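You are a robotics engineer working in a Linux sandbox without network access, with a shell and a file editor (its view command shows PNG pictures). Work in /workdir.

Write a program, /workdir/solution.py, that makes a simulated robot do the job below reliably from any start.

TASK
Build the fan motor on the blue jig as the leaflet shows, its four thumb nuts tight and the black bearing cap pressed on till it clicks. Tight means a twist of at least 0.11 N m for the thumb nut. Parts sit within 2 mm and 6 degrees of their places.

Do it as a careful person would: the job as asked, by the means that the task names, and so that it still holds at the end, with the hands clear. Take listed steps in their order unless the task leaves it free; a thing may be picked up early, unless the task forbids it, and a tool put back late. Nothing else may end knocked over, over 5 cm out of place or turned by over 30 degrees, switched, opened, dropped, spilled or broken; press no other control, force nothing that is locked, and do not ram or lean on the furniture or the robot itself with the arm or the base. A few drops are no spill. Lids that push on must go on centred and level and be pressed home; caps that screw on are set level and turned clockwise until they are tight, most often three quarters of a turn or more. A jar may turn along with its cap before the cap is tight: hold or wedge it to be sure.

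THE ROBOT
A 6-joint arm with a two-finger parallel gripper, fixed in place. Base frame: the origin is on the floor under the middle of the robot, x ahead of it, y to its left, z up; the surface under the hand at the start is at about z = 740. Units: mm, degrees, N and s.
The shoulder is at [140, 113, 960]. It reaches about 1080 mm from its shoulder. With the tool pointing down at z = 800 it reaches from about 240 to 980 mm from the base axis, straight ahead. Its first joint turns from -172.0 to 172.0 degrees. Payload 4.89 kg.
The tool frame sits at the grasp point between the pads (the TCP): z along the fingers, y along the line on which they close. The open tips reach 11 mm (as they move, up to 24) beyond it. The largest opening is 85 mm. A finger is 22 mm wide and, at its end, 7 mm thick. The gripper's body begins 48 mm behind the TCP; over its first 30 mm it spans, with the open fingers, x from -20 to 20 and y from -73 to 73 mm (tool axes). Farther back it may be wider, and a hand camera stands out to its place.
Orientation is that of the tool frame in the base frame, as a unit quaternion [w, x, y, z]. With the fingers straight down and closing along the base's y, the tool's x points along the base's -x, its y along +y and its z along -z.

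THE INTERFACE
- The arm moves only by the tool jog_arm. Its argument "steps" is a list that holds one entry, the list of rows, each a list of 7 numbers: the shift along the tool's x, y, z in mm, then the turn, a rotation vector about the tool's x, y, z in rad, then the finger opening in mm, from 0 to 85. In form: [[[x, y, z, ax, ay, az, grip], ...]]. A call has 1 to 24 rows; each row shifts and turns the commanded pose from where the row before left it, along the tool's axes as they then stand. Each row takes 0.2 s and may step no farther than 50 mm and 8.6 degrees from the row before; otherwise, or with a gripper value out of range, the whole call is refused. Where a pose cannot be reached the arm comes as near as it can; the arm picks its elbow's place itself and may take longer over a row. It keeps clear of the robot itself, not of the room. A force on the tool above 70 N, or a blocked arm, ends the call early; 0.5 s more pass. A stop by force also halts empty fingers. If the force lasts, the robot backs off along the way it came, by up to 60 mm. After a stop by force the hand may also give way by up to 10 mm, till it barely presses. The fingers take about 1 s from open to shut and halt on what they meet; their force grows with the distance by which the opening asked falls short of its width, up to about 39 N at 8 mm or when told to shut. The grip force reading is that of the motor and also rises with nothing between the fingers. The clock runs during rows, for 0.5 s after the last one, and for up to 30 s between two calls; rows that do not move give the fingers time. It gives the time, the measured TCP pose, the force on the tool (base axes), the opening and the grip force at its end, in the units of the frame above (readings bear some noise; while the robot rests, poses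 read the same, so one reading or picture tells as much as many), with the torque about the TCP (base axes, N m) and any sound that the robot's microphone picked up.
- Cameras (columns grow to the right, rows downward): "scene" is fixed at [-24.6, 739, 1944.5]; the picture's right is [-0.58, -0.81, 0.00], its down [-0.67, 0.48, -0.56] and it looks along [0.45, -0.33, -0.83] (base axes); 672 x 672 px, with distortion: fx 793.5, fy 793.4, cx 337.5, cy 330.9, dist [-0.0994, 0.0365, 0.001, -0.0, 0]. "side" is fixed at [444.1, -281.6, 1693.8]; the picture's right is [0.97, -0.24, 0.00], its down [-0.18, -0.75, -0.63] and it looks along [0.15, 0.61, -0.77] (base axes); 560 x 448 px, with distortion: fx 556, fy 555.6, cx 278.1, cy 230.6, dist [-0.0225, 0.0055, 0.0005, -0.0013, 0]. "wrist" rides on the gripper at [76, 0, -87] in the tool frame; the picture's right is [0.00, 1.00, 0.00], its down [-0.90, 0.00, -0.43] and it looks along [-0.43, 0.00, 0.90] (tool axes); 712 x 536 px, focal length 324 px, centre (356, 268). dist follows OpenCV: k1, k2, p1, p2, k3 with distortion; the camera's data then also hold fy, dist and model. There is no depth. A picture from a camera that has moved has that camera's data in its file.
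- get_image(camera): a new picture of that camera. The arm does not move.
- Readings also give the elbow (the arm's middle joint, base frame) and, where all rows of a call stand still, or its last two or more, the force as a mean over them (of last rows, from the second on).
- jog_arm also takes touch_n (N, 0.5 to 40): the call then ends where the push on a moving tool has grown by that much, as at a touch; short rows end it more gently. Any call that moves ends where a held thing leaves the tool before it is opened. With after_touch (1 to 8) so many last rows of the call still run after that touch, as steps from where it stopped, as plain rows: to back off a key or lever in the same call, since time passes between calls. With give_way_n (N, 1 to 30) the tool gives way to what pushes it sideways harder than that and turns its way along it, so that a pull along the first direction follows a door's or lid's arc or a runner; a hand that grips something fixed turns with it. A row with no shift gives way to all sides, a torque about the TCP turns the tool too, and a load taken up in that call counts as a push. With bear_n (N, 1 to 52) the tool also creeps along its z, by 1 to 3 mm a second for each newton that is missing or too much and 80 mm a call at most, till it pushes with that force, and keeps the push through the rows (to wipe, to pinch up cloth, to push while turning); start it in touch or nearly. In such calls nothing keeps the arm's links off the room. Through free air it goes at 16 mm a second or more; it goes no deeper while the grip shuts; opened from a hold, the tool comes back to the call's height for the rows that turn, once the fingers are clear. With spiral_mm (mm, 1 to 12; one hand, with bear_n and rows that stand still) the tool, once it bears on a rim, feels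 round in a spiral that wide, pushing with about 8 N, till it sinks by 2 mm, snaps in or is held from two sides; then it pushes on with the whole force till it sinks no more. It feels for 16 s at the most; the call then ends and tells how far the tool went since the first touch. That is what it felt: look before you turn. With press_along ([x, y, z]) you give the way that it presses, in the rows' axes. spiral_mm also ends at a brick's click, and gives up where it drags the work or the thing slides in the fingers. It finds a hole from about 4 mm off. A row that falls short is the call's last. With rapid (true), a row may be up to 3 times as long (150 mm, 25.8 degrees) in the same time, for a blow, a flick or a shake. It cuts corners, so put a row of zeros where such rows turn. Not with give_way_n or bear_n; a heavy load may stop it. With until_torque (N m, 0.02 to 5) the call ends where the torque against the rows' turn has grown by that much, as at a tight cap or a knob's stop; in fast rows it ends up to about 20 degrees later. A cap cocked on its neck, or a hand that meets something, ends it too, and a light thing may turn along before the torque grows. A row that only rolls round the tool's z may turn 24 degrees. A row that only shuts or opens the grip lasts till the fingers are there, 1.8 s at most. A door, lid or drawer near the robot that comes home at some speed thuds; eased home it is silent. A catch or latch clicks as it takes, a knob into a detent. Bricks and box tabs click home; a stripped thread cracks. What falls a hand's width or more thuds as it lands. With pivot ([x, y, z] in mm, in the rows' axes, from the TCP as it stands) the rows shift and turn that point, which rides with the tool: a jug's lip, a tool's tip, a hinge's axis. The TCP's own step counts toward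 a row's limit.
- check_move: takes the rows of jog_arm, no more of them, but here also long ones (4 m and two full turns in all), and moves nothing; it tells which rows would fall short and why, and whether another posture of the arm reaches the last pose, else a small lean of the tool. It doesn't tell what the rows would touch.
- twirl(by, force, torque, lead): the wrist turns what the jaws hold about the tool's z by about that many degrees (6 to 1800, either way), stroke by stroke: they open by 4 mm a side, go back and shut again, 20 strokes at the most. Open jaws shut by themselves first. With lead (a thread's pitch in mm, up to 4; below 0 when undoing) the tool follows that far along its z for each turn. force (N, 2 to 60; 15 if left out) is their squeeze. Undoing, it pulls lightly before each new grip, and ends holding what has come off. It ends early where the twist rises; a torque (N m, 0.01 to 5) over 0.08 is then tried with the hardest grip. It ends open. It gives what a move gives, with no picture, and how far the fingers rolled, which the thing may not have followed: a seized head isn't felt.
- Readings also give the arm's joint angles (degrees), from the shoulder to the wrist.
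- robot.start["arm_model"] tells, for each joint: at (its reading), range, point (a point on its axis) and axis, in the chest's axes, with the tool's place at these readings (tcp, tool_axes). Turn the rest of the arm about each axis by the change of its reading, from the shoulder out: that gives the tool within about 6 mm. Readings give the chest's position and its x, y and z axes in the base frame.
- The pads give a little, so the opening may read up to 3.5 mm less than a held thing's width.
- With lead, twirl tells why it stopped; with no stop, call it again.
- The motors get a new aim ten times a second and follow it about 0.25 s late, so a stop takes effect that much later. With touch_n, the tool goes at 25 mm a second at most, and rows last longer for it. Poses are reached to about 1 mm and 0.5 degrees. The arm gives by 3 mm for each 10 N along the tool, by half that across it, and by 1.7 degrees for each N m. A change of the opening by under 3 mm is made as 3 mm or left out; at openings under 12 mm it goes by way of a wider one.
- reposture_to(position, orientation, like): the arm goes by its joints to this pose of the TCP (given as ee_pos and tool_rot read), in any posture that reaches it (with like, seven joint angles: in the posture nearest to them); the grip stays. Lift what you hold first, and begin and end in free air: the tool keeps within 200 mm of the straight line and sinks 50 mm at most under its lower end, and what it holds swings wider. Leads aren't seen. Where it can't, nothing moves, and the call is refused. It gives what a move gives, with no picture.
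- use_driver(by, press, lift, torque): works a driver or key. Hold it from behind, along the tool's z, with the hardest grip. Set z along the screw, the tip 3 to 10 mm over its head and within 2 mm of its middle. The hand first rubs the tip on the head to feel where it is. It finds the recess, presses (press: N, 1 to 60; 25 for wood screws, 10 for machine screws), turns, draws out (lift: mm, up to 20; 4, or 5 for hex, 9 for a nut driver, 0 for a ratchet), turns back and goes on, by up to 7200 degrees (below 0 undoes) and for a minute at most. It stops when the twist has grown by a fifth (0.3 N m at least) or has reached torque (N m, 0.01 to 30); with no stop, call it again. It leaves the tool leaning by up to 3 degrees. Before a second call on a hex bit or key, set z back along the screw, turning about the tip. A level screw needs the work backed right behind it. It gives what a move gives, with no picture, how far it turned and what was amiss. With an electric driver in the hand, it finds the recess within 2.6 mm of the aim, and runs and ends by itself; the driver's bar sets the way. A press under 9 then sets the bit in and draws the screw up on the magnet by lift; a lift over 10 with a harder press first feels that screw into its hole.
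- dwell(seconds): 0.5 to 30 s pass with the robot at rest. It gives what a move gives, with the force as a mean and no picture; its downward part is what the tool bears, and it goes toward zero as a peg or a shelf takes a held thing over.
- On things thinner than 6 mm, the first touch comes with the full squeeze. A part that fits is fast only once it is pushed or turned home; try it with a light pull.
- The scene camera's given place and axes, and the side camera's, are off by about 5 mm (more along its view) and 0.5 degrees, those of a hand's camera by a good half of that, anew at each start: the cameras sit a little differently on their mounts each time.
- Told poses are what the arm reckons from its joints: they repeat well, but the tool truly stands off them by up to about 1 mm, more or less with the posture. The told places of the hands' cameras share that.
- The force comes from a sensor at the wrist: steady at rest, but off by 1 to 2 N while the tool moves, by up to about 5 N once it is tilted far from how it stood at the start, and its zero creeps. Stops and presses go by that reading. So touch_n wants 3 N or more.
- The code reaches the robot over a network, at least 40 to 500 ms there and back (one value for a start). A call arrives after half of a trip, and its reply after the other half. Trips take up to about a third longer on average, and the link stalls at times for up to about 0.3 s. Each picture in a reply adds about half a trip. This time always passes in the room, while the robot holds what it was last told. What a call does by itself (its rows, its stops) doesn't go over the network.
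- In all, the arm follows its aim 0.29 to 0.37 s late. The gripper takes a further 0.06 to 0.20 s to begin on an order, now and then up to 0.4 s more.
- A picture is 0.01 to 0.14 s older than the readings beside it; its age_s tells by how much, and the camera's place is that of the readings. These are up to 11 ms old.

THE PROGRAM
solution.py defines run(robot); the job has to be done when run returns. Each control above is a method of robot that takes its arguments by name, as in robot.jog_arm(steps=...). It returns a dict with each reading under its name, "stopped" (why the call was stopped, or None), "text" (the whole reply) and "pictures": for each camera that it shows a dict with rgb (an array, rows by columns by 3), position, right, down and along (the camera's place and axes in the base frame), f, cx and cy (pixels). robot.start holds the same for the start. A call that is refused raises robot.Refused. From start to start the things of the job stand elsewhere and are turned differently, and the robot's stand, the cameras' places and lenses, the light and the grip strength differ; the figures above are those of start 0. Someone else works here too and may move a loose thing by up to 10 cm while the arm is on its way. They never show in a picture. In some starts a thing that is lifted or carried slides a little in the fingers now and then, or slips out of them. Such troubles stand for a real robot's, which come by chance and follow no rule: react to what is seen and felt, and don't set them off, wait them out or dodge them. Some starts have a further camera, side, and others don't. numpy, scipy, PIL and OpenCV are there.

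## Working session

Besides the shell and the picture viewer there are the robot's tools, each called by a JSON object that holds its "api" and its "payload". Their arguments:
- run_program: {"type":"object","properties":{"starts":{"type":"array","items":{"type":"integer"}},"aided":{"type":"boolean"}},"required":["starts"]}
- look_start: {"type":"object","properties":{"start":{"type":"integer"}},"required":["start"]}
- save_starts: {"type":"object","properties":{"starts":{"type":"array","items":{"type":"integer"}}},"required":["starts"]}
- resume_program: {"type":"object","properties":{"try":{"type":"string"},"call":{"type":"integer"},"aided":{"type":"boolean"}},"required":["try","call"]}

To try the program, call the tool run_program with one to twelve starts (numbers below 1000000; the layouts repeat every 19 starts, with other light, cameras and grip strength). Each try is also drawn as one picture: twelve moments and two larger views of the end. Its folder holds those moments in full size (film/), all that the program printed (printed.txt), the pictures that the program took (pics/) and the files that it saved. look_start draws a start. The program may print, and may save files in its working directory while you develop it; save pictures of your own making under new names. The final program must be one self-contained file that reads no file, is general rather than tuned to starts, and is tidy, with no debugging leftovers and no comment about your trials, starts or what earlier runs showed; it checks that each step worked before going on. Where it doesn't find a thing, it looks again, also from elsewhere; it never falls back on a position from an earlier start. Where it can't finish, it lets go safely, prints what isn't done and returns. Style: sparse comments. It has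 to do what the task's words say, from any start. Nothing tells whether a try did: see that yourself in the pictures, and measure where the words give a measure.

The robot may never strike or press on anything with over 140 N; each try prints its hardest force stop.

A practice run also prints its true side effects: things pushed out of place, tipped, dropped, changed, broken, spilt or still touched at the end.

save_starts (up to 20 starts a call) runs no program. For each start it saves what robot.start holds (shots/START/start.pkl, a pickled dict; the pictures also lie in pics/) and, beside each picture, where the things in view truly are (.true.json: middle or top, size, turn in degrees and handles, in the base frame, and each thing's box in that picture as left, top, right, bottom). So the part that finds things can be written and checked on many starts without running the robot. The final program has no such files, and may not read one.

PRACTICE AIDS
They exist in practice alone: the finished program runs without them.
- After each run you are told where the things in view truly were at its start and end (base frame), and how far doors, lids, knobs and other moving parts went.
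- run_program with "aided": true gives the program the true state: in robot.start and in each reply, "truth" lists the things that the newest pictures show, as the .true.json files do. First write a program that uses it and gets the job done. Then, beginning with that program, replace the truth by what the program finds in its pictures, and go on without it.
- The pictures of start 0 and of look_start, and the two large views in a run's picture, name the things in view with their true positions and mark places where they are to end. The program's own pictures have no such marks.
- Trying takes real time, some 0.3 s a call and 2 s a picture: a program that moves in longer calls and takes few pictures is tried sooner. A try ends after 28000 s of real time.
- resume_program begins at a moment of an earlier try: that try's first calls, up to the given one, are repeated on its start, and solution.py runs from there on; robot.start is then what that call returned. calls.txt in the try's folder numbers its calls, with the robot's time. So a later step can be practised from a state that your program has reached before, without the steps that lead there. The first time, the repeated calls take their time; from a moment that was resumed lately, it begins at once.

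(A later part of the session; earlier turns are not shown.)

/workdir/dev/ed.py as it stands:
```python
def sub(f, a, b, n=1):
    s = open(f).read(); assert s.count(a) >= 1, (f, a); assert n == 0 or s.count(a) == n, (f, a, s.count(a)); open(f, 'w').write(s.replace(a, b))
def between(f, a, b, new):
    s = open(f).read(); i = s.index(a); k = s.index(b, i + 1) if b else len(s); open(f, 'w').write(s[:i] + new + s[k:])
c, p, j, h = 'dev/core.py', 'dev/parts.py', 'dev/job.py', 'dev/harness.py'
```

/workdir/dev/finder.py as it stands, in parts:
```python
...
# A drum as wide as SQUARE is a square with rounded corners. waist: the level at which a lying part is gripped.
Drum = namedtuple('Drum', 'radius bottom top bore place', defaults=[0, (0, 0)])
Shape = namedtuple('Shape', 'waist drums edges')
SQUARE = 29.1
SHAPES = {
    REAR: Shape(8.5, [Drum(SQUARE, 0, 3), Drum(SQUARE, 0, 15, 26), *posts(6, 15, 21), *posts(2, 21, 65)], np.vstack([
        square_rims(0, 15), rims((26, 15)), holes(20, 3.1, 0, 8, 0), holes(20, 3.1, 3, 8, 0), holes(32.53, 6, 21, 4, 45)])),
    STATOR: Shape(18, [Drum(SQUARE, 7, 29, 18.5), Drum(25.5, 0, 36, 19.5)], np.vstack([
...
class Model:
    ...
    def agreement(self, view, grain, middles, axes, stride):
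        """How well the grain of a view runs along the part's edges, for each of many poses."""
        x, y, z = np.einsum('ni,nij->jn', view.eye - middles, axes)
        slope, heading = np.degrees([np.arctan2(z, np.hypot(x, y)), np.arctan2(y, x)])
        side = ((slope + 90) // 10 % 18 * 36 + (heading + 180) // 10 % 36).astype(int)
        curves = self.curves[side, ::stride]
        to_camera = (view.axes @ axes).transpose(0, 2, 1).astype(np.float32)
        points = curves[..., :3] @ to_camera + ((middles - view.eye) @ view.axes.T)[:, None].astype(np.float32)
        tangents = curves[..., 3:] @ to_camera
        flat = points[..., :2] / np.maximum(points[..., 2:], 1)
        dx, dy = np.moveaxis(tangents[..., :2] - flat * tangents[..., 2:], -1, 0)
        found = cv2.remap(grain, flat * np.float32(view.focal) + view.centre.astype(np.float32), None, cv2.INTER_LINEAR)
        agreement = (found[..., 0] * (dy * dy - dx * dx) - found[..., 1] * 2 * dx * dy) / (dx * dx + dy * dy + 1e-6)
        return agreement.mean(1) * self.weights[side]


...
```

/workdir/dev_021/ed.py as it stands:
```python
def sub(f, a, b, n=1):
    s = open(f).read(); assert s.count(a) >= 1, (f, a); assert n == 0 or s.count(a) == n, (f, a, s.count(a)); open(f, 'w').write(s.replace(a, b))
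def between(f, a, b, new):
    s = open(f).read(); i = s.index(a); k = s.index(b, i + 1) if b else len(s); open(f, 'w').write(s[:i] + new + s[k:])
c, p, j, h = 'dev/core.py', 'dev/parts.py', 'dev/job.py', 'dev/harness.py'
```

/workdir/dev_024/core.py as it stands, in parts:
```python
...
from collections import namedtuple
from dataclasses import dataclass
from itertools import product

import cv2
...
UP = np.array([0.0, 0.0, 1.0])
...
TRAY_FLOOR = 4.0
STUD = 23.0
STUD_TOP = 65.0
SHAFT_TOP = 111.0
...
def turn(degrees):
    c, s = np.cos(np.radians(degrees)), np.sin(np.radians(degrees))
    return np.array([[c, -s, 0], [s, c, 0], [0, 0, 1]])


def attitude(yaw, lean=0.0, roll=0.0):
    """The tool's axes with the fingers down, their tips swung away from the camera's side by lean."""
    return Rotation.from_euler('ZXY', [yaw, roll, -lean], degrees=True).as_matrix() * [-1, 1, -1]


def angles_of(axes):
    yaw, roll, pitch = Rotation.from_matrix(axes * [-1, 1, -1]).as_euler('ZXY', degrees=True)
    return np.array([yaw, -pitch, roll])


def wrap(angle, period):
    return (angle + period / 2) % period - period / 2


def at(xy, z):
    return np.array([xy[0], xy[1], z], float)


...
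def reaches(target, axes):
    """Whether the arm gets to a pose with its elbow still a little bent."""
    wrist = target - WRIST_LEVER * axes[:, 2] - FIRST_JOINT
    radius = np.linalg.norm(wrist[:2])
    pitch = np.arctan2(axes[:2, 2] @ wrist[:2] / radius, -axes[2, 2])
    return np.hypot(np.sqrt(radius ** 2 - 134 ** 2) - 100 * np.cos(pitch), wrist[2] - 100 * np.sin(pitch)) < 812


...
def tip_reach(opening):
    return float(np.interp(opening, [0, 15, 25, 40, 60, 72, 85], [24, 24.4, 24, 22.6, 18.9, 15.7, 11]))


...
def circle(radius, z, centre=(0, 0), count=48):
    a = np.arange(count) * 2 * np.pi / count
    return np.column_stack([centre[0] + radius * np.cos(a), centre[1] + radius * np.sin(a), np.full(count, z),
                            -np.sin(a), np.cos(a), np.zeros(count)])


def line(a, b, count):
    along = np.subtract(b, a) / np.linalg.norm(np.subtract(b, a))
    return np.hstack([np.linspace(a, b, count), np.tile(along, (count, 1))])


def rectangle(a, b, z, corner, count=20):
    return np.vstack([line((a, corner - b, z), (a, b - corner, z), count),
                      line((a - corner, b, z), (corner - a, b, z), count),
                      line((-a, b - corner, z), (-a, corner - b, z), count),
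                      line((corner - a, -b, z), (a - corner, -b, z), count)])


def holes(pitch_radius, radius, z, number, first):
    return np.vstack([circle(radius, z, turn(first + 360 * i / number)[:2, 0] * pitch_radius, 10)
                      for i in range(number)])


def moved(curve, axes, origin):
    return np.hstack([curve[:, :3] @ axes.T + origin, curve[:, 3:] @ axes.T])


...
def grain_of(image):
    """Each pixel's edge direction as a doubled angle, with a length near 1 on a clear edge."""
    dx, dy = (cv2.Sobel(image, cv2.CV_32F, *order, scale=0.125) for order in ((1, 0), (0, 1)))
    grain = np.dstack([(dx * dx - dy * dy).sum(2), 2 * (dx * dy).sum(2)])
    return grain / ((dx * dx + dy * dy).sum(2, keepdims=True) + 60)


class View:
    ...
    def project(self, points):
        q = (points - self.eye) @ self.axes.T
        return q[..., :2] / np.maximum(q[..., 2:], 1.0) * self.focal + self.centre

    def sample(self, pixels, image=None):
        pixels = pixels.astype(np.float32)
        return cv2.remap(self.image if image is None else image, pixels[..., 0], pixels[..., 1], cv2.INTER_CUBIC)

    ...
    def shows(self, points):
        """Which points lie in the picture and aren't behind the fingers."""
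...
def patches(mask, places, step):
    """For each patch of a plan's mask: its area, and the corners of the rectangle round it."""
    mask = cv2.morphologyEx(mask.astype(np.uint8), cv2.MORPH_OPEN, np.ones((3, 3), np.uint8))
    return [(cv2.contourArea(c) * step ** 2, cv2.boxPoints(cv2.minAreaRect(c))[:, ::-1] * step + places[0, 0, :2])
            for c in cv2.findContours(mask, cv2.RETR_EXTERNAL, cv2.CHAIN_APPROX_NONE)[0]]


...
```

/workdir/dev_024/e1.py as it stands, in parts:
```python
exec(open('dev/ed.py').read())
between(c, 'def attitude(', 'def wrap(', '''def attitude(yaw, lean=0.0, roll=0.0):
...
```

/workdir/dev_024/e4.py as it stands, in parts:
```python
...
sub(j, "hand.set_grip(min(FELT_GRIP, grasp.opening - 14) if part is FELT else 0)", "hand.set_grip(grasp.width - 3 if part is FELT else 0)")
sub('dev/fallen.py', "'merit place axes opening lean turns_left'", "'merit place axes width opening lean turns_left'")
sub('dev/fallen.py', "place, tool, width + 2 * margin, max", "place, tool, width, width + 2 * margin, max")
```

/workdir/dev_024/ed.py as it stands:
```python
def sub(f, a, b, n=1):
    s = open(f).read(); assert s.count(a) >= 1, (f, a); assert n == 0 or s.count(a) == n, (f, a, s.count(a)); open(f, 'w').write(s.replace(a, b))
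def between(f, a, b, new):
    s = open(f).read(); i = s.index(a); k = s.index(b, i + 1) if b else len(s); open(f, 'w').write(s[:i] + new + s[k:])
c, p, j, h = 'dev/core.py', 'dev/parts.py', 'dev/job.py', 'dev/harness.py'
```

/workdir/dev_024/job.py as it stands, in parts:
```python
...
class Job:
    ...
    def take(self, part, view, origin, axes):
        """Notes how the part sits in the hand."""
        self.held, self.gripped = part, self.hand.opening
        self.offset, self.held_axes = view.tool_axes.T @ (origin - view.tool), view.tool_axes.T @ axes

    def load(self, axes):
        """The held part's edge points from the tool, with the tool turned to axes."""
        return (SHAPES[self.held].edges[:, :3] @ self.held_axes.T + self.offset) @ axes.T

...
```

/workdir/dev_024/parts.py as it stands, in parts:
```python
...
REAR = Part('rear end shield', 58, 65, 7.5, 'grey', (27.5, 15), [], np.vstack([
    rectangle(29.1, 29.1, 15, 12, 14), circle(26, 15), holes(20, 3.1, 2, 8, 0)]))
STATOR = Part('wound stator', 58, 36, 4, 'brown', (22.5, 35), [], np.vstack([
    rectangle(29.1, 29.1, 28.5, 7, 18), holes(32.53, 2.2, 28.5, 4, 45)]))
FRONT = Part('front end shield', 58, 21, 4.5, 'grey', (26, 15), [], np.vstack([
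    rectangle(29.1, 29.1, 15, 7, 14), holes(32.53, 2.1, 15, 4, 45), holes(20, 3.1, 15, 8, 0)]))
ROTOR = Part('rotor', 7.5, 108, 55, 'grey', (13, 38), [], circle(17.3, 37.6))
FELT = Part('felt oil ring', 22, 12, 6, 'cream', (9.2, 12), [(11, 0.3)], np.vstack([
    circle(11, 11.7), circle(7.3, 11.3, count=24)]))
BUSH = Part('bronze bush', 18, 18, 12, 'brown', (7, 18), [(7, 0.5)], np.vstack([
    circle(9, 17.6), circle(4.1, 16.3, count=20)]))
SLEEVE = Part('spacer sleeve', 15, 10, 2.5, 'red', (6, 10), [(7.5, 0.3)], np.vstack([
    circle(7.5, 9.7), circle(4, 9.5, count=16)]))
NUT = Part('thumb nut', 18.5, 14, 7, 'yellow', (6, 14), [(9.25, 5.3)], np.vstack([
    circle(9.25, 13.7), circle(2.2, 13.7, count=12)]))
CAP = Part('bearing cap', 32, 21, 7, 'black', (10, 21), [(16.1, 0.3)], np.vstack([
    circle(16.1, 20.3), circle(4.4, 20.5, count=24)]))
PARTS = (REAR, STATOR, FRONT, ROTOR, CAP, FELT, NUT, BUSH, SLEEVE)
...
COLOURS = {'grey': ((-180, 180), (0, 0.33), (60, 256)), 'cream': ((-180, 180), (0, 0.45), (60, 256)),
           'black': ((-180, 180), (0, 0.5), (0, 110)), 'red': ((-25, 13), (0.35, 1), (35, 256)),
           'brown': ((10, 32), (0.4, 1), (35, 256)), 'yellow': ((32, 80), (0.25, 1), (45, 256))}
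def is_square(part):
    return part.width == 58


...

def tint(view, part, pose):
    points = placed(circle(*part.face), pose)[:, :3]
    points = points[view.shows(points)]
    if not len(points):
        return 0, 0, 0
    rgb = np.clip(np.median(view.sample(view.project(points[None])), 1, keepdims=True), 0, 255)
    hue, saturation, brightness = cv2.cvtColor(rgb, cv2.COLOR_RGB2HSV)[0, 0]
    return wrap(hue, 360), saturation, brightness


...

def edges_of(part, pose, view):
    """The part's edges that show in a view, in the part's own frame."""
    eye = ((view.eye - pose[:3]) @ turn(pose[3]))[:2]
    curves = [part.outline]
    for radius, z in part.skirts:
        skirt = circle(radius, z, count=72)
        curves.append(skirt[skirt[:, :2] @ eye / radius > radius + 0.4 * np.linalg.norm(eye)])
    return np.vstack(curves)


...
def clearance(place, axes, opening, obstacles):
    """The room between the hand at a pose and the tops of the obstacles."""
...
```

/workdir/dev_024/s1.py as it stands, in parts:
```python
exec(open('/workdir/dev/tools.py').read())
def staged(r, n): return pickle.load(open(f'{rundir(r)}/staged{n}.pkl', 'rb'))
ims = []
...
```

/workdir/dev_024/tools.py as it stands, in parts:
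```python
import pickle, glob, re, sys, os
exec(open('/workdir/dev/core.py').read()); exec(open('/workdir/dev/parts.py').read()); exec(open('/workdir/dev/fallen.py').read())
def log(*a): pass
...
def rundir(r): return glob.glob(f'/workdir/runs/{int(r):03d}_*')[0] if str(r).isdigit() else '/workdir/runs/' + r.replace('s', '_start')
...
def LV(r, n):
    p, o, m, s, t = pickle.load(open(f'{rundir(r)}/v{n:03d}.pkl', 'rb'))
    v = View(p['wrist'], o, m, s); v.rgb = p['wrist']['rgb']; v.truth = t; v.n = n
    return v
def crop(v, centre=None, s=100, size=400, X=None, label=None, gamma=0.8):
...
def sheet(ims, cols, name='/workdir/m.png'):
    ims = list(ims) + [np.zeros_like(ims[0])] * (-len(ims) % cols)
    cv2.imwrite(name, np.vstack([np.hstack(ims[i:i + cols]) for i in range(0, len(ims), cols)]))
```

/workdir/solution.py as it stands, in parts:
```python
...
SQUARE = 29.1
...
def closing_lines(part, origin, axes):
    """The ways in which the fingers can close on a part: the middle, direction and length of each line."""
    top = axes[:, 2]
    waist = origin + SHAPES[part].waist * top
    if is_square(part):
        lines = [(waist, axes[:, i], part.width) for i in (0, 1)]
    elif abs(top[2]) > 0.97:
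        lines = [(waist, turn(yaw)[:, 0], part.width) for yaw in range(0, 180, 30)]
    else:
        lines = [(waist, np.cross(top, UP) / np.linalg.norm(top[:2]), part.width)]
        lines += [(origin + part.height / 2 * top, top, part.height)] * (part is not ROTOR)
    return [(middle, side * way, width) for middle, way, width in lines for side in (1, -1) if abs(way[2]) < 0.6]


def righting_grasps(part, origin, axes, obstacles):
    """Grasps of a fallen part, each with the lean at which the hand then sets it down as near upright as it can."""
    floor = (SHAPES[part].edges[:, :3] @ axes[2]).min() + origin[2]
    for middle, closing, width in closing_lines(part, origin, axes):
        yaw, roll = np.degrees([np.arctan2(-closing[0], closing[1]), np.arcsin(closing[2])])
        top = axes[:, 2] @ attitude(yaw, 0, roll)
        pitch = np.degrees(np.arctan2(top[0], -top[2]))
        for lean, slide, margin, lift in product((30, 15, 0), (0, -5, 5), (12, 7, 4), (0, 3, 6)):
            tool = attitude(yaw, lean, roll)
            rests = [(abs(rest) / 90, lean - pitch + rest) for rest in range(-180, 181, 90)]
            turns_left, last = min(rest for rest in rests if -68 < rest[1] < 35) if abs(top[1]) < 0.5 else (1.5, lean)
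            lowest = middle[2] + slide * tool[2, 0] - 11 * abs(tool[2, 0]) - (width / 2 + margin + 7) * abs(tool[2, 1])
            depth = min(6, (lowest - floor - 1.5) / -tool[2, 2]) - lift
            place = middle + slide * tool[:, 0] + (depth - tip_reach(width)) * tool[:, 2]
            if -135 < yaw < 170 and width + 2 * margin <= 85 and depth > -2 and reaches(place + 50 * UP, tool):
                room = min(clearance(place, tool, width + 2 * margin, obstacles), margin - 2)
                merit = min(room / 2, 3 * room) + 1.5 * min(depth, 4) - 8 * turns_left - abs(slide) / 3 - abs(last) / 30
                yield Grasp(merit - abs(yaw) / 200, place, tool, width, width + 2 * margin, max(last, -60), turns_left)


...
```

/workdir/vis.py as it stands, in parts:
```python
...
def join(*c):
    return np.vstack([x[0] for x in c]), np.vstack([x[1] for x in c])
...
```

View /workdir/m.png

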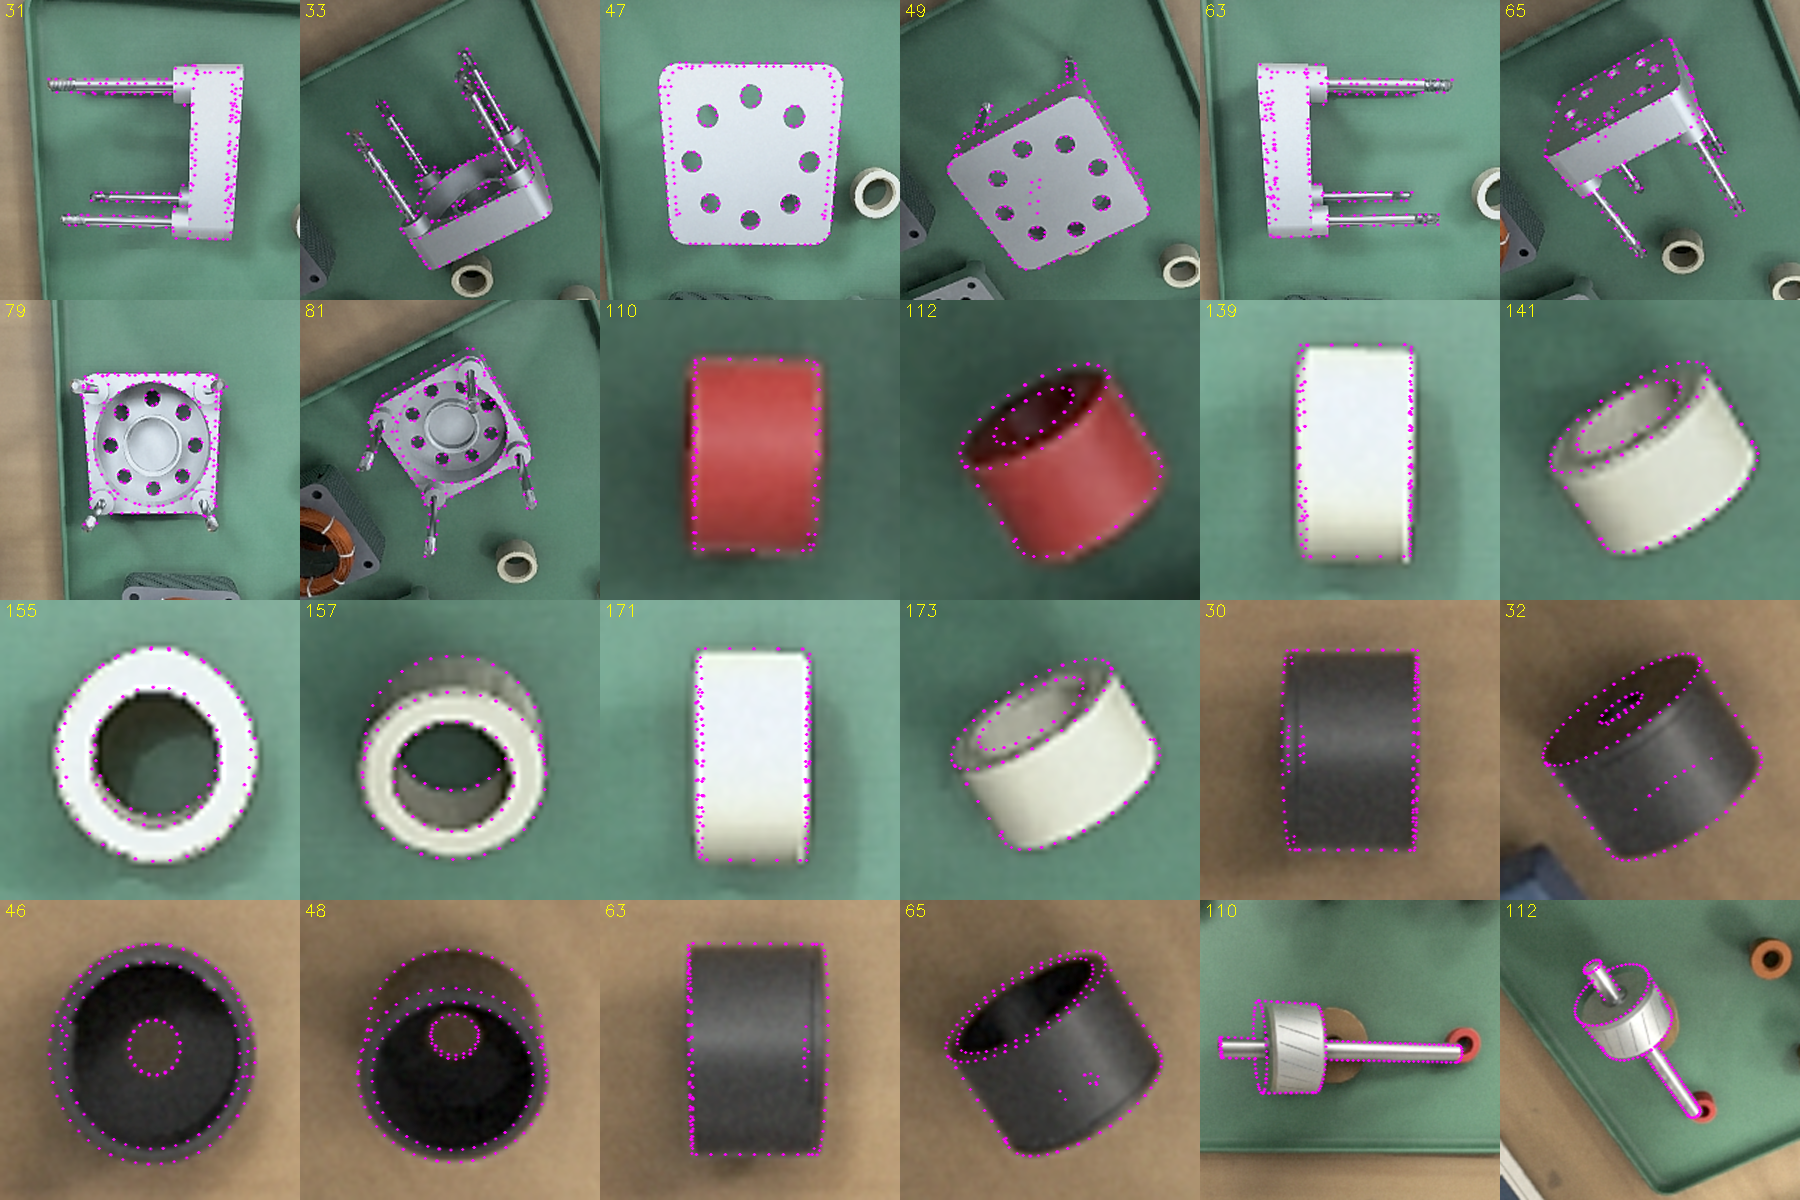

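View /workdir/m2.png

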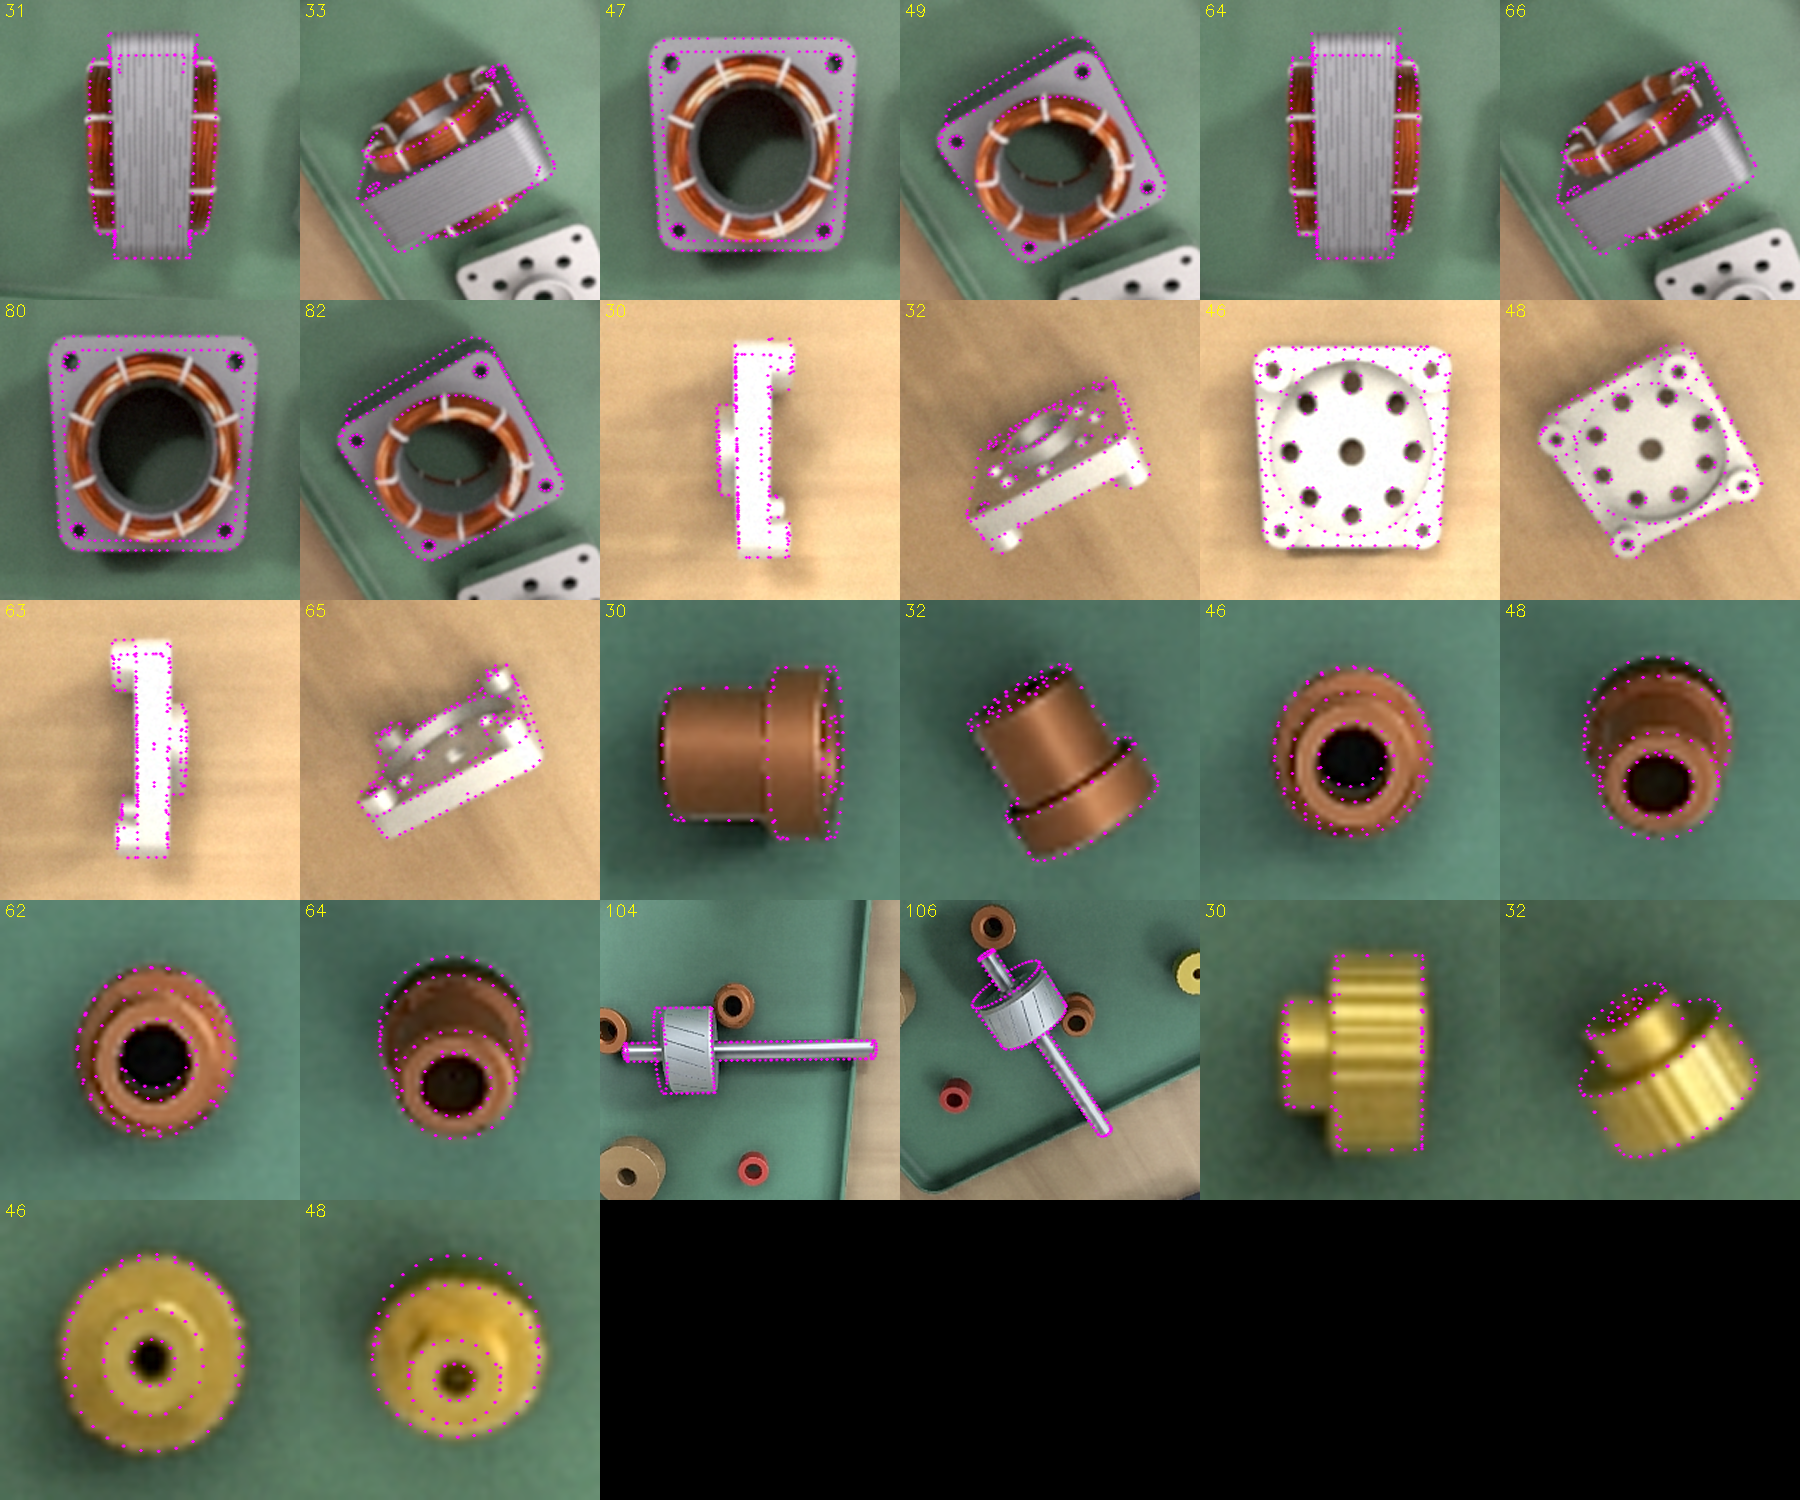

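```bash
cd /workdir; cat > dev/fallen.py <<'E'


# ---------------------------------------------------------------- parts that have fallen

def rims(*rings):
    return np.vstack([circle(radius, z, count=int(8 + 2.5 * radius)) for radius, z in rings])


def square_rims(*levels):
    corners = [circle(CORNER, 0, turn(90 * i)[:2, :2].sum(1) * (SQUARE - CORNER), 16)[4 * i:4 * i + 5] for i in range(4)]
    outline = np.vstack([rectangle(SQUARE, SQUARE, 0, CORNER + 2, 17), *corners])
    return np.vstack([moved(outline, np.eye(3), z * UP) for z in levels])


def vents(*levels):
    return np.vstack([holes(20, 3.1, z, 8, 0) for z in levels])


def corner_rims(*rings):
    return np.vstack([holes(STUD * np.sqrt(2), radius, z, 4, 45) for radius, z in rings])


def posts(radius, bottom, top):
    return [Drum(radius, bottom, top, 0, place) for place in product((-STUD, STUD), repeat=2)]


# A drum as wide as SQUARE is a square with rounded corners. waist: the level at which a lying part is gripped.
Drum = namedtuple('Drum', 'radius bottom top bore place', defaults=[0, (0, 0)])
Shape = namedtuple('Shape', 'waist drums edges')
SHAPES = {
    REAR: Shape(8.5, [Drum(SQUARE, 0, 3), Drum(SQUARE, 0, 15, 26), *posts(6, 15, 21), *posts(2, 21, 65)],
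                [square_rims(0, 15), rims((26, 15)), vents(0, 3), corner_rims((6, 21), (1, 65))]),
    STATOR: Shape(18, [Drum(SQUARE, 7, 29, 18.5), Drum(25.5, 0, 36, 19.5)],
                  [square_rims(7, 29), rims((25, 1), (25, 35), (20, 0), (20, 36)), corner_rims((2.2, 7), (2.2, 29))]),
    FRONT: Shape(10, [Drum(SQUARE, 6, 15, 26), Drum(SQUARE, 12, 15), Drum(13.5, 15, 21, 11), *posts(6, 0, 6)],
                 [square_rims(6, 15), rims((26, 6), (13.5, 21), (11, 21), (4, 12)), vents(12, 15),
                  corner_rims((6, 0), (2.1, 0), (2.1, 15))]),
    ROTOR: Shape(80, [Drum(3.75, 0, 108), Drum(17.3, 19, 38)], [rims((17.3, 19), (17.3, 38), (3.5, 0), (3.5, 108))]),
    FELT: Shape(6, [Drum(11, 0, 12, 7.2)], [rims((11, 0), (11, 12), (7.2, 0), (7.2, 12))]),
    BUSH: Shape(13, [Drum(7, 0, 12, 4), Drum(9, 12, 18, 4)], [rims((7, 0), (9, 12), (9, 18), (4.1, 0), (4.1, 18))]),
    SLEEVE: Shape(5, [Drum(7.5, 0, 10, 4)], [rims((7.5, 0), (7.5, 10), (4, 0), (4, 10))]),
    NUT: Shape(9, [Drum(5, 0, 5.3), Drum(9.25, 5.3, 14)], [rims((5, 0), (9.25, 5.3), (9.25, 14), (2.2, 0), (2.2, 14))]),
    CAP: Shape(10.5, [Drum(16.1, 0, 21, 13.7), Drum(16.1, 19, 21, 4.4)],
               [rims((16.1, 0), (16.1, 21), (13.7, 0), (4.4, 21), (4.4, 19))])}
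REVERSIBLE = (STATOR, FELT, SLEEVE)

Lie = namedtuple('Lie', 'origin axes')
Grasp = namedtuple('Grasp', 'merit place axes width opening lean turns_left')


def hull_of(part):
    return np.vstack(SHAPES[part].edges)[:, :3]


def middle_of(part, lie):
    return lie.origin + part.height / 2 * lie.axes[:, 2]


def core_of(drum):
    return SQUARE - CORNER if drum.radius == SQUARE else 0


class Model:
    """The edges that a part shows from each side, about its middle."""

    def __init__(self, part):
        self.shape, self.middle = SHAPES[part], part.height / 2 * UP
        self.hull = hull_of(part)[::2] - self.middle
        self.size = np.linalg.norm(self.hull, axis=1).max()
        x, y, z = np.ogrid[-32:32:0.5, -32:32:0.5, -2:part.height + 2:0.5]
        self.solid = np.zeros((x.size, y.size, z.size), bool)
        for drum in self.shape.drums:
            dx, dy, core = np.abs(x - drum.place[0]), np.abs(y - drum.place[1]), core_of(drum)
            inside = np.hypot(np.maximum(dx - core, 0), np.maximum(dy - core, 0)) < drum.radius - core - 0.4
            self.solid |= inside & (np.hypot(dx, dy) >= 1.05 * drum.bore) & (z > drum.bottom + 0.3) & (z < drum.top - 0.3)
        eyes = [self.middle + 200 * attitude(heading, tilt)[:, 2]
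                for tilt in range(175, 0, -10) for heading in range(-175, 180, 10)]
        curves, lengths = zip(*map(self.seen_from, eyes))
        self.curves = np.float32([moved(curve, np.eye(3), -self.middle) for curve in curves])
        self.weights = np.sqrt(lengths / np.mean(lengths))

    def seen_from(self, eye, count=120):
        """The edges and flanks that show from an eye, as count points, and their length as seen."""
        curves = list(self.shape.edges)
        for drum, side in product(self.shape.drums, (90, -90)):
            xy = np.array(drum.place)
            for _ in range(2):
                out = turn(side)[:2, :2] @ (eye[:2] - xy) / np.linalg.norm(eye[:2] - xy)
                xy = drum.place + core_of(drum) * np.sign(out) + (drum.radius - core_of(drum)) * out
            curves.append(line(at(xy, drum.bottom + 0.7), at(xy, drum.top - 0.7), int((drum.top - drum.bottom) / 2.5) + 1))
        curve = np.vstack(curves)
        ways = (eye - curve[:, :3]) / np.linalg.norm(eye - curve[:, :3], axis=1, keepdims=True)
        rays = curve[:, None, :3] + np.arange(0.7, 2 * self.size, 1.2)[:, None] * ways[:, None]
        cells = np.rint(2 * rays + [64, 64, 4]).astype(int)
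        hidden = self.solid.take(np.ravel_multi_index(cells.T, self.solid.shape, mode='clip')).any(0)
        lengths = np.cumsum(np.linalg.norm(np.cross(curve[:, 3:], ways), axis=1) * ~hidden)
        return curve[np.searchsorted(lengths, (np.arange(count) + 0.5) / count * lengths[-1])], lengths[-1]

    def agreement(self, view, grain, middles, axes, stride):
        """How well the grain of a view runs along the part's edges, for each of many poses."""
        x, y, z = np.einsum('ni,nij->jn', view.eye - middles, axes)
        tilt, heading = np.degrees([np.arctan2(np.hypot(x, y), z), np.arctan2(y, x)])
        side = (tilt // 10 % 18 * 36 + (heading + 180) // 10 % 36).astype(int)
        curves = self.curves[side, ::stride]
        to_camera = np.float32(view.axes @ axes).transpose(0, 2, 1)
        points = curves[..., :3] @ to_camera + np.float32((middles - view.eye) @ view.axes.T)[:, None]
        tangents = curves[..., 3:] @ to_camera
        flat = points[..., :2] / np.maximum(points[..., 2:], 1)
        dx, dy = np.moveaxis(tangents[..., :2] - flat * tangents[..., 2:], -1, 0)
        found = cv2.remap(grain, flat * np.float32(view.focal) + np.float32(view.centre), None, cv2.INTER_LINEAR)
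        agreement = (found[..., 0] * (dy * dy - dx * dx) - found[..., 1] * 2 * dx * dy) / (dx * dx + dy * dy + 1e-6)
        return agreement.mean(1) * self.weights[side]


model_of = cache(Model)


def likely_lies(views, part, place, perch, others):
    """How a part may lie near a place on the floor or up to perch above it, the best match first.

    Random poses climb to better matches, in ever sharper pictures. They keep out of the middles of other things.
    """
    model, random = model_of(part), np.random.default_rng(0)
    axes = Rotation.from_quat(random.normal(size=(32000, 4))).as_matrix()
    middles = place + random.uniform([-1, -1, 0], 1, (len(axes), 3)) * [*[12 + model.size / 3] * 2, perch]
    middles[:, 2] -= (axes[:, 2] @ model.hull.T).min(1)
    spread = 2 + model.size / 10

    def rated(middles, axes):
        sunk = np.maximum(place[2] - 6 - middles[:, 2] - (axes[:, 2] @ model.hull.T).min(1), 0)
        taken = (np.linalg.norm(middles[:, None] - others, axis=2) < 10).any(1)
        scores = [model.agreement(view, grain, middles, axes, stride) for view, grain in zip(views, grains)]
        return np.mean(scores, 0) - sunk / 50 - taken

    for keep, tries, stride in ((1200, 24, 3), (600, 30, 3), (300, 40, 2), (150, 50, 2), (60, 80, 1), (30, 100, 1)):
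        blur = float(max(0.6 * spread * views[0].focal / np.linalg.norm(views[0].eye - place), 0.3))
        grains = [grain_of(cv2.GaussianBlur(view.image, (0, 0), blur) * (1 + blur ** 2 / 2) ** 0.5) for view in views]
        best = np.argsort(-rated(middles, axes))[:keep]
        middles, axes = middles[best], axes[best]
        for _ in range(4):
            steps = random.normal(size=(keep * tries, 6)) * random.uniform(0.2, 1, (keep * tries, 1)) * spread
            steps[::tries] = 0
            middles = np.repeat(middles, tries, 0) + steps[:, :3]
            axes = Rotation.from_rotvec(steps[:, 3:] * 1.5 / model.size).as_matrix() @ np.repeat(axes, tries, 0)
            scores = rated(middles, axes)
            best = scores.reshape(keep, tries).argmax(1) + np.arange(keep) * tries
            middles, axes, scores = middles[best], axes[best], scores[best]
        spread = 0.15 + spread / 2
    if part in REVERSIBLE:
        axes[axes[:, 2, 2] < 0] *= [1, -1, -1]
    return [(scores[i], Lie(middles[i] - axes[i] @ model.middle, axes[i])) for i in np.argsort(-scores)]


def changed_places(before, after, places):
    """Where two plans of the same ground differ."""
    before = before * np.median((after + 1) / (before + 1.0), (0, 1)).astype(np.float32)
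    low, high = (function(before, np.ones((3, 3))) for function in (cv2.erode, cv2.dilate))
    change = np.maximum(low - after, after - high).max(-1) > 12 + before.max(-1) / 12
    mask = cv2.morphologyEx(change.astype(np.uint8), cv2.MORPH_CLOSE, np.ones((5, 5)))
    return [(area, box.mean(0)) for area, box in patches(mask, places, places[1, 0, 0] - places[0, 0, 0])]


def closing_lines(part, lie):
    """The ways in which the fingers can close on a part: the middle, direction and length of each line."""
    top = lie.axes[:, 2]
    # A bush that stands on its flange is taken by its stem.
    level, width = (1.5, 14) if part is BUSH and top[2] < -0.9 else (SHAPES[part].waist, part.width)
    waist = lie.origin + level * top
    if is_square(part):
        lines = [(waist, lie.axes[:, i], width) for i in (0, 1)]
    elif abs(top[2]) > 0.95:
        lines = [(waist, np.cross(top, turn(yaw)[:, 0]), width) for yaw in range(0, 180, 15)]
    else:
        lines = [(waist, np.cross(top, UP), width)] + [(middle_of(part, lie), top, part.height)] * (part is not ROTOR)
    return [(middle, side * way / np.linalg.norm(way), width)
            for middle, way, width in lines for side in (1, -1) if abs(way[2]) < 0.72]


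def righting_grasps(part, lie, obstacles):
    """Grasps of a fallen part, each with the lean at which the hand then sets it down as near upright as it can."""
    hull = hull_of(part) @ lie.axes.T + lie.origin
    steepest = -85 if part is ROTOR else -60
    for (middle, closing, width), lean in product(closing_lines(part, lie), (30, 15, 0, -15)):
        yaw, roll = np.degrees([np.arctan2(-closing[0], closing[1]), np.arcsin(closing[2])])
        tool = attitude(yaw, lean, roll)
        top = lie.axes[:, 2] @ tool
        rests = [(abs(wrap(rest, 180 if part in REVERSIBLE else 360)) / 90,
                  rest - np.degrees(np.arctan2(top[0], -top[2]))) for rest in range(-270, 271, 90)]
        turns_left, last = min(rest for rest in rests if steepest - 8 < rest[1] < 35) if abs(top[1]) < 0.5 else (1.5, 0)
        up = attitude(0, max(last, steepest))[2]
        for slide, margin, lift in product((0, -4, -7, 4), (11, 7, 4, 2.5), (0, 3, 6)):
            lowest = middle[2] + slide * tool[2, 0] - 11 * abs(tool[2, 0]) - (width / 2 + margin + 7) * abs(tool[2, 1])
            depth = min(6, (lowest - hull[:, 2].min() - 1.5) / -tool[2, 2]) - lift
            tips = middle + slide * tool[:, 0] + depth * tool[:, 2]
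            place = tips - tip_reach(width) * tool[:, 2]
            if -135 < yaw < 170 and width + 2 * margin <= 85 and depth > -2 and reaches(place + 50 * UP, tool):
                room = min(clearance(place, tool, width + 2 * margin, obstacles), margin - 2)
                drop = max(((hull - tips) @ tool @ up).min() + 11 * abs(up[0]), 0)
                merit = min(room / 2, 3 * room) + 1.5 * min(depth, 4) - 12 * turns_left - drop / 2
                merit -= abs(slide) / 4 + abs(last) / 30 + abs(yaw) / 200
                yield Grasp(merit, place, tool, width, width + 2 * margin, max(last, steepest), turns_left)
E
python3 - <<'E'
exec(open('dev/ed.py').read())
sub(c,"from dataclasses import dataclass\n","from dataclasses import dataclass\nfrom functools import lru_cache\n")
sub('dev/fallen.py',"cache(Model)","lru_cache(None)(Model)")
sub(c,"STUD = 23.0\n","SQUARE = 29.1\nCORNER = 7.0\nSTUD = 23.0\n")
between(p,"def tint(","def edges_of","""def tint(view, part, origin, axes):
    points = moved(circle(*part.face), axes, origin)[:, :3]
    points = points[view.shows(points)]
    if not len(points):
        return 0, 0, 0
    rgb = np.clip(np.median(view.sample(view.project(points[None])), 1, keepdims=True), 0, 255)
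    hue, saturation, brightness = cv2.cvtColor(rgb, cv2.COLOR_RGB2HSV)[0, 0]
    return wrap(hue, 360), saturation, brightness


def has_colour(view, part, origin, axes=np.eye(3)):
    ranges = COLOURS[part.colour]
    return all(low <= value <= high for value, (low, high) in zip(tint(view, part, origin[:3], axes), ranges))


""")
E
cat > dev/s2.py <<'E'
exec(open('/workdir/dev/tools.py').read())
import time
CASES = [(REAR,'023s6',(35,51,67,83)),(SLEEVE,'023s6',(114,)),(FELT,'023s6',(143,159,175)),(CAP,'023s9',(34,50,67)),(ROTOR,'023s9',(114,)),(STATOR,'024s17',(35,51,68,84)),(FRONT,'024s2',(34,50,67)),(BUSH,'024s6',(34,50,66)),(ROTOR,'024s6',(108,)),(NUT,'024s9',(34,50))]
def truth(vs, part, near):
    return min([t for v in vs for t in v.truth if t['name'] == part.name], key=lambda t: np.linalg.norm(np.subtract(t['centre'], near[:3])))
def overlay(v, part, lie, size=300):
    m = middle_of(part, lie); M = model_of(part)
    s = int(1.25 * M.size * v.focal / np.linalg.norm(v.eye - m)) + 4
    return crop(v, m, s, size, moved(M.seen_from((v.eye - lie.origin) @ lie.axes, 200)[0], lie.axes, lie.origin))
if __name__ == '__main__':
    ims = []; rng = np.random.default_rng(1); res = {}
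    for part, r, ns in CASES:
        if len(sys.argv) > 1 and not any(k in part.name for k in sys.argv[1:]): continue
        t0 = time.time(); m = model_of(part); tm = time.time() - t0
        for n in ns:
            o, a = pickle.load(open(f'{rundir(r)}/staged{n}.pkl', 'rb'))
            vs = [LV(r, n + k) for k in (-4, -2, 0)]
            t = truth(vs, part, o); c = np.array(t['centre'])
            reach = 12 + m.size / 3
            floor = 740 if r == '024s2' or part is CAP else 744
            t0 = time.time()
            s, lie = likely_lies(vs, part, at(c[:2] + rng.uniform(-.8, .8, 2) * reach, floor), 8, np.zeros((0, 3)))[0]
            dt = time.time() - t0
            g = max(righting_grasps(part, lie, np.zeros((1, 3))), key=lambda g: g.merit)
            print(part.name[:9], n, 'err', (middle_of(part, lie) - c).round(1), 'tilt', round(np.degrees(np.arccos(lie.axes[2, 2]))), t['tilt'], 's', round(s, 2), [int(has_colour(v, part, *lie)) for v in vs], 't', round(tm, 1), round(dt, 1), 'g', round(g.merit, 1), angles_of(g.axes).round(), round(g.lean), g.turns_left, ((g.place - middle_of(part, lie)) @ g.axes + [0, 0, tip_reach(g.width)]).round(), flush=True)
            res[r, n] = lie
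            if part in (STATOR, REAR, ROTOR, FRONT): ims += [overlay(v, part, lie) for v in vs[:2]]
    sheet(ims[:24], 6)
E
python3 dev/s2.py
```

```text
rear end  35 err [ 0.2 -2.   0.5] tilt 93 95 s 0.53 [1, 0, 1] t 1.6 3.4 g 6.9 [90. 30. -0.] -60 0.0 [-17.   0.  17.]
rear end  51 err [0.4 0.1 0.5] tilt 180 180 s 0.71 [1, 1, 1] t 1.6 3.4 g -3.5 [-0. 30. -0.] -60 1.0 [-12.   0. -15.]
rear end  67 err [-0.   0.2  0.4] tilt 95 95 s 0.56 [1, 1, 1] t 1.6 3.4 g 7.0 [-90.  30.  -0.] -60 0.0 [-22.  -0.  16.]
rear end  83 err [-0.6 -0.5  1.1] tilt 0 0 s 0.8 [1, 1, 1] t 1.6 3.4 g 10.5 [ 0. -0.  0.] 0 0.0 [ 0. -0. 30.]
spacer sl 114 err [ 0.1 -0.2 -0.8] tilt 88 90 s 0.69 [1, 1, 1] t 0.1 3.3 g 0.9 [89. 30.  0.] -58 0.0 [-4. -0.  3.]
felt oil  143 err [-0.2  0.  -1. ] tilt 89 90 s 0.74 [1, 1, 1] t 0.2 3.3 g 5.2 [90. 30.  0.] -60 0.0 [-0.  0.  5.]
felt oil  159 err [0.1 0.1 0.2] tilt 1 180 s 1.0 [1, 1, 1] t 0.2 3.2 g 10.5 [-0. -0. -1.] -1 0.0 [0. 0. 4.]
felt oil  175 err [-0.2 -0.5 -0.3] tilt 89 90 s 0.73 [1, 1, 1] t 0.2 3.2 g 5.2 [89. 30.  0.] -60 0.0 [-0. -0.  5.]
bearing c 34 err [ 0.6 -0.6 -0.1] tilt 91 90 s 0.67 [1, 1, 1] t 0.3 3.1 g 7.2 [90. 30.  0.] -60 0.0 [0. 0. 6.]
bearing c 50 err [ 0.9 -1.   1. ] tilt 179 180 s 0.89 [1, 1, 1] t 0.3 3.1 g -3.6 [-15.  30.   0.] -60 1.0 [ 0. -0.  4.]
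bearing c 67 err [ 0.1 -1.  -0.5] tilt 90 90 s 0.66 [1, 1, 1] t 0.3 3.1 g 7.1 [-90.  30.   0.] -60 0.0 [4. 0. 6.]
rotor 114 err [ 0.  -0.6 -0.6] tilt 109 107 s 0.73 [1, 1, 1] t 0.5 3.1 g 7.4 [-93.  30.   0.] -79 0.0 [25.  0.  1.]
wound sta 35 err [ 0.1 -0.3 -0.2] tilt 90 90 s 0.34 [1, 0, 1] t 0.8 3.3 g 8.1 [-90.  30.   1.] -60 0.0 [0. 0. 6.]
wound sta 51 err [ 0.  -0.2 -1. ] tilt 2 180 s 0.71 [1, 1, 1] t 0.8 3.4 g 10.4 [-1. -0.  1.] 2 0.0 [-0.  0.  6.]
wound sta 68 err [ 0.4 -0.2 -1.3] tilt 89 90 s 0.34 [1, 1, 0] t 0.8 3.3 g 8.1 [90. 30.  2.] -59 0.0 [ 0. -0.  6.]
wound sta 84 err [ 0.5  0.6 -1.7] tilt 2 0 s 0.71 [1, 1, 1] t 0.8 3.3 g 10.4 [-0.  0.  1.] -2 0.0 [ 0. -0.  6.]
front end 34 err [-0.1 -1.1  0.4] tilt 88 90 s 0.45 [1, 0, 1] t 1.2 3.3 g 7.1 [90. 30. -0.] -58 0.0 [4. 0. 6.]
front end 50 err [-0.9  0.   0.2] tilt 179 180 s 0.93 [1, 1, 1] t 1.2 3.3 g -3.5 [-0. 30.  1.] -60 1.0 [-0. -0.  4.]
front end 67 err [-0.6  0.7 -0.5] tilt 88 90 s 0.45 [1, 1, 0] t 1.2 3.3 g 7.1 [-89.  30.  -1.] -58 0.0 [ 4. -0.  6.]
bronze bu 34 err [ 0.2 -0.1  0. ] tilt 81 80 s 0.54 [0, 1, 0] t 0.2 3.1 g 7.9 [-89.  15.   0.] -60 0.0 [4. 0. 3.]
bronze bu 50 err [-0.2  0.2 -0.5] tilt 179 180 s 0.89 [1, 1, 1] t 0.2 3.1 g -4.5 [-0. 30. -1.] -60 1.0 [ 0. -0. -1.]
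bronze bu 66 err [-0.4 -0.3 -0.1] tilt 178 180 s 0.89 [1, 1, 1] t 0.2 3.2 g -4.5 [-0. 30. -2.] -60 1.0 [ 0.  0. -1.]
rotor 108 err [ 0.3  1.5 -1.4] tilt 91 90 s 0.77 [1, 1, 1] t 0.0 3.2 g 8.0 [-89.  30.   0.] -61 0.0 [23. -0. -6.]
thumb nut 34 err [ 0.6 -1.4  0.3] tilt 89 90 s 0.55 [1, 1, 1] t 0.2 3.1 g 5.2 [-89.  30.   0.] -59 0.0 [ 2. -0.  2.]
thumb nut 50 err [ 0.2 -1.5  0.9] tilt 178 180 s 0.85 [1, 1, 1] t 0.2 3.0 g -11.9 [-45.  30.  -0.] -58 1.0 [-6.  0.  4.]
```

```bash
cd /workdir; python3 - <<'E'
exec(open('dev/ed.py').read())
sub('dev/fallen.py',"NUT: Shape(9,","NUT: Shape(7,")
E
cat > dev/s3.py <<'E'
__name__ = 'x'
exec(open('/workdir/dev/s2.py').read())
rng = np.random.default_rng(2)
for part in PARTS:
    out = []
    for other, r, ns in CASES:
        if other is part: continue
        n = ns[rng.integers(len(ns))]
        o, a = pickle.load(open(f'{rundir(r)}/staged{n}.pkl', 'rb'))
        vs = [LV(r, n + k) for k in (-4, -2, 0)]
        c = np.array(truth(vs, other, o)['centre'])
        same = np.array([t['centre'] for v in vs for t in v.truth if t['name'] == part.name]).reshape(-1, 3)
        L = likely_lies(vs, part, at(c[:2] + rng.uniform(-1, 1, 2) * 25, 744), 8, same)
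        ok = [s for s, lie in L if sum(has_colour(v, part, lie.origin - 2 * lie.axes[:, 2], lie.axes) for v in vs) >= 2]
        out.append(f'{other.name.split()[-1][:3] if not is_square(other) else other.name[:3]} {L[0][0]:.2f}/{ok[0] if ok else 0:.2f}')
    print(part.name[:9], ' | '.join(out), flush=True)
E
python3 dev/s3.py
```

```text
rear end  sle 0.24/0.00 | rin 0.23/0.23 | cap 0.24/0.00 | rot 0.24/0.24 | wou 0.26/0.26 | fro 0.60/0.60 | bus 0.17/0.16 | rot 0.31/0.28 | nut 0.27/0.27
wound sta rea 0.33/0.00 | sle 0.20/0.00 | rin 0.21/0.00 | cap 0.12/0.11 | rot 0.39/0.00 | fro 0.28/0.24 | bus 0.22/0.00 | rot 0.29/0.00 | nut 0.20/0.00
front end rea 0.30/0.30 | sle 0.25/0.25 | rin 0.24/0.23 | cap 0.35/0.00 | rot 0.40/0.40 | wou 0.29/0.29 | bus 0.25/0.23 | rot 0.38/0.38 | nut 0.33/0.32
rotor rea 0.34/0.34 | sle 0.25/0.25 | rin 0.22/0.22 | cap 0.33/0.33 | wou 0.22/0.22 | fro 0.26/0.00 | bus 0.24/0.22 | nut 0.29/0.27
bearing c rea 0.48/0.48 | sle 0.32/0.32 | rin 0.33/0.32 | rot 0.50/0.50 | wou 0.44/0.42 | fro 0.37/0.00 | bus 0.35/0.35 | rot 0.56/0.56 | nut 0.27/0.27
felt oil  rea 0.27/0.27 | sle 0.46/0.45 | cap 0.46/0.46 | rot 0.52/0.52 | wou 0.42/0.42 | fro 0.50/0.50 | bus 0.53/0.53 | rot 0.51/0.51 | nut 0.34/0.34
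thumb nut rea 0.42/0.00 | sle 0.43/0.00 | rin 0.62/0.00 | cap 0.29/0.00 | rot 0.43/0.00 | wou 0.34/0.00 | fro 0.37/0.27 | bus 0.76/0.00 | rot 0.69/0.00
bronze bu rea 0.42/0.00 | sle 0.36/0.35 | rin 0.49/0.00 | cap 0.42/0.00 | rot 0.43/0.00 | wou 0.33/0.32 | fro 0.47/0.00 | rot 0.46/0.44 | nut 0.42/0.00
spacer sl rea 0.54/0.00 | rin 0.50/0.00 | cap 0.46/0.00 | rot 0.49/0.00 | wou 0.47/0.00 | fro 0.49/0.00 | bus 0.74/0.00 | rot 0.73/0.00 | nut 0.60/0.00
```

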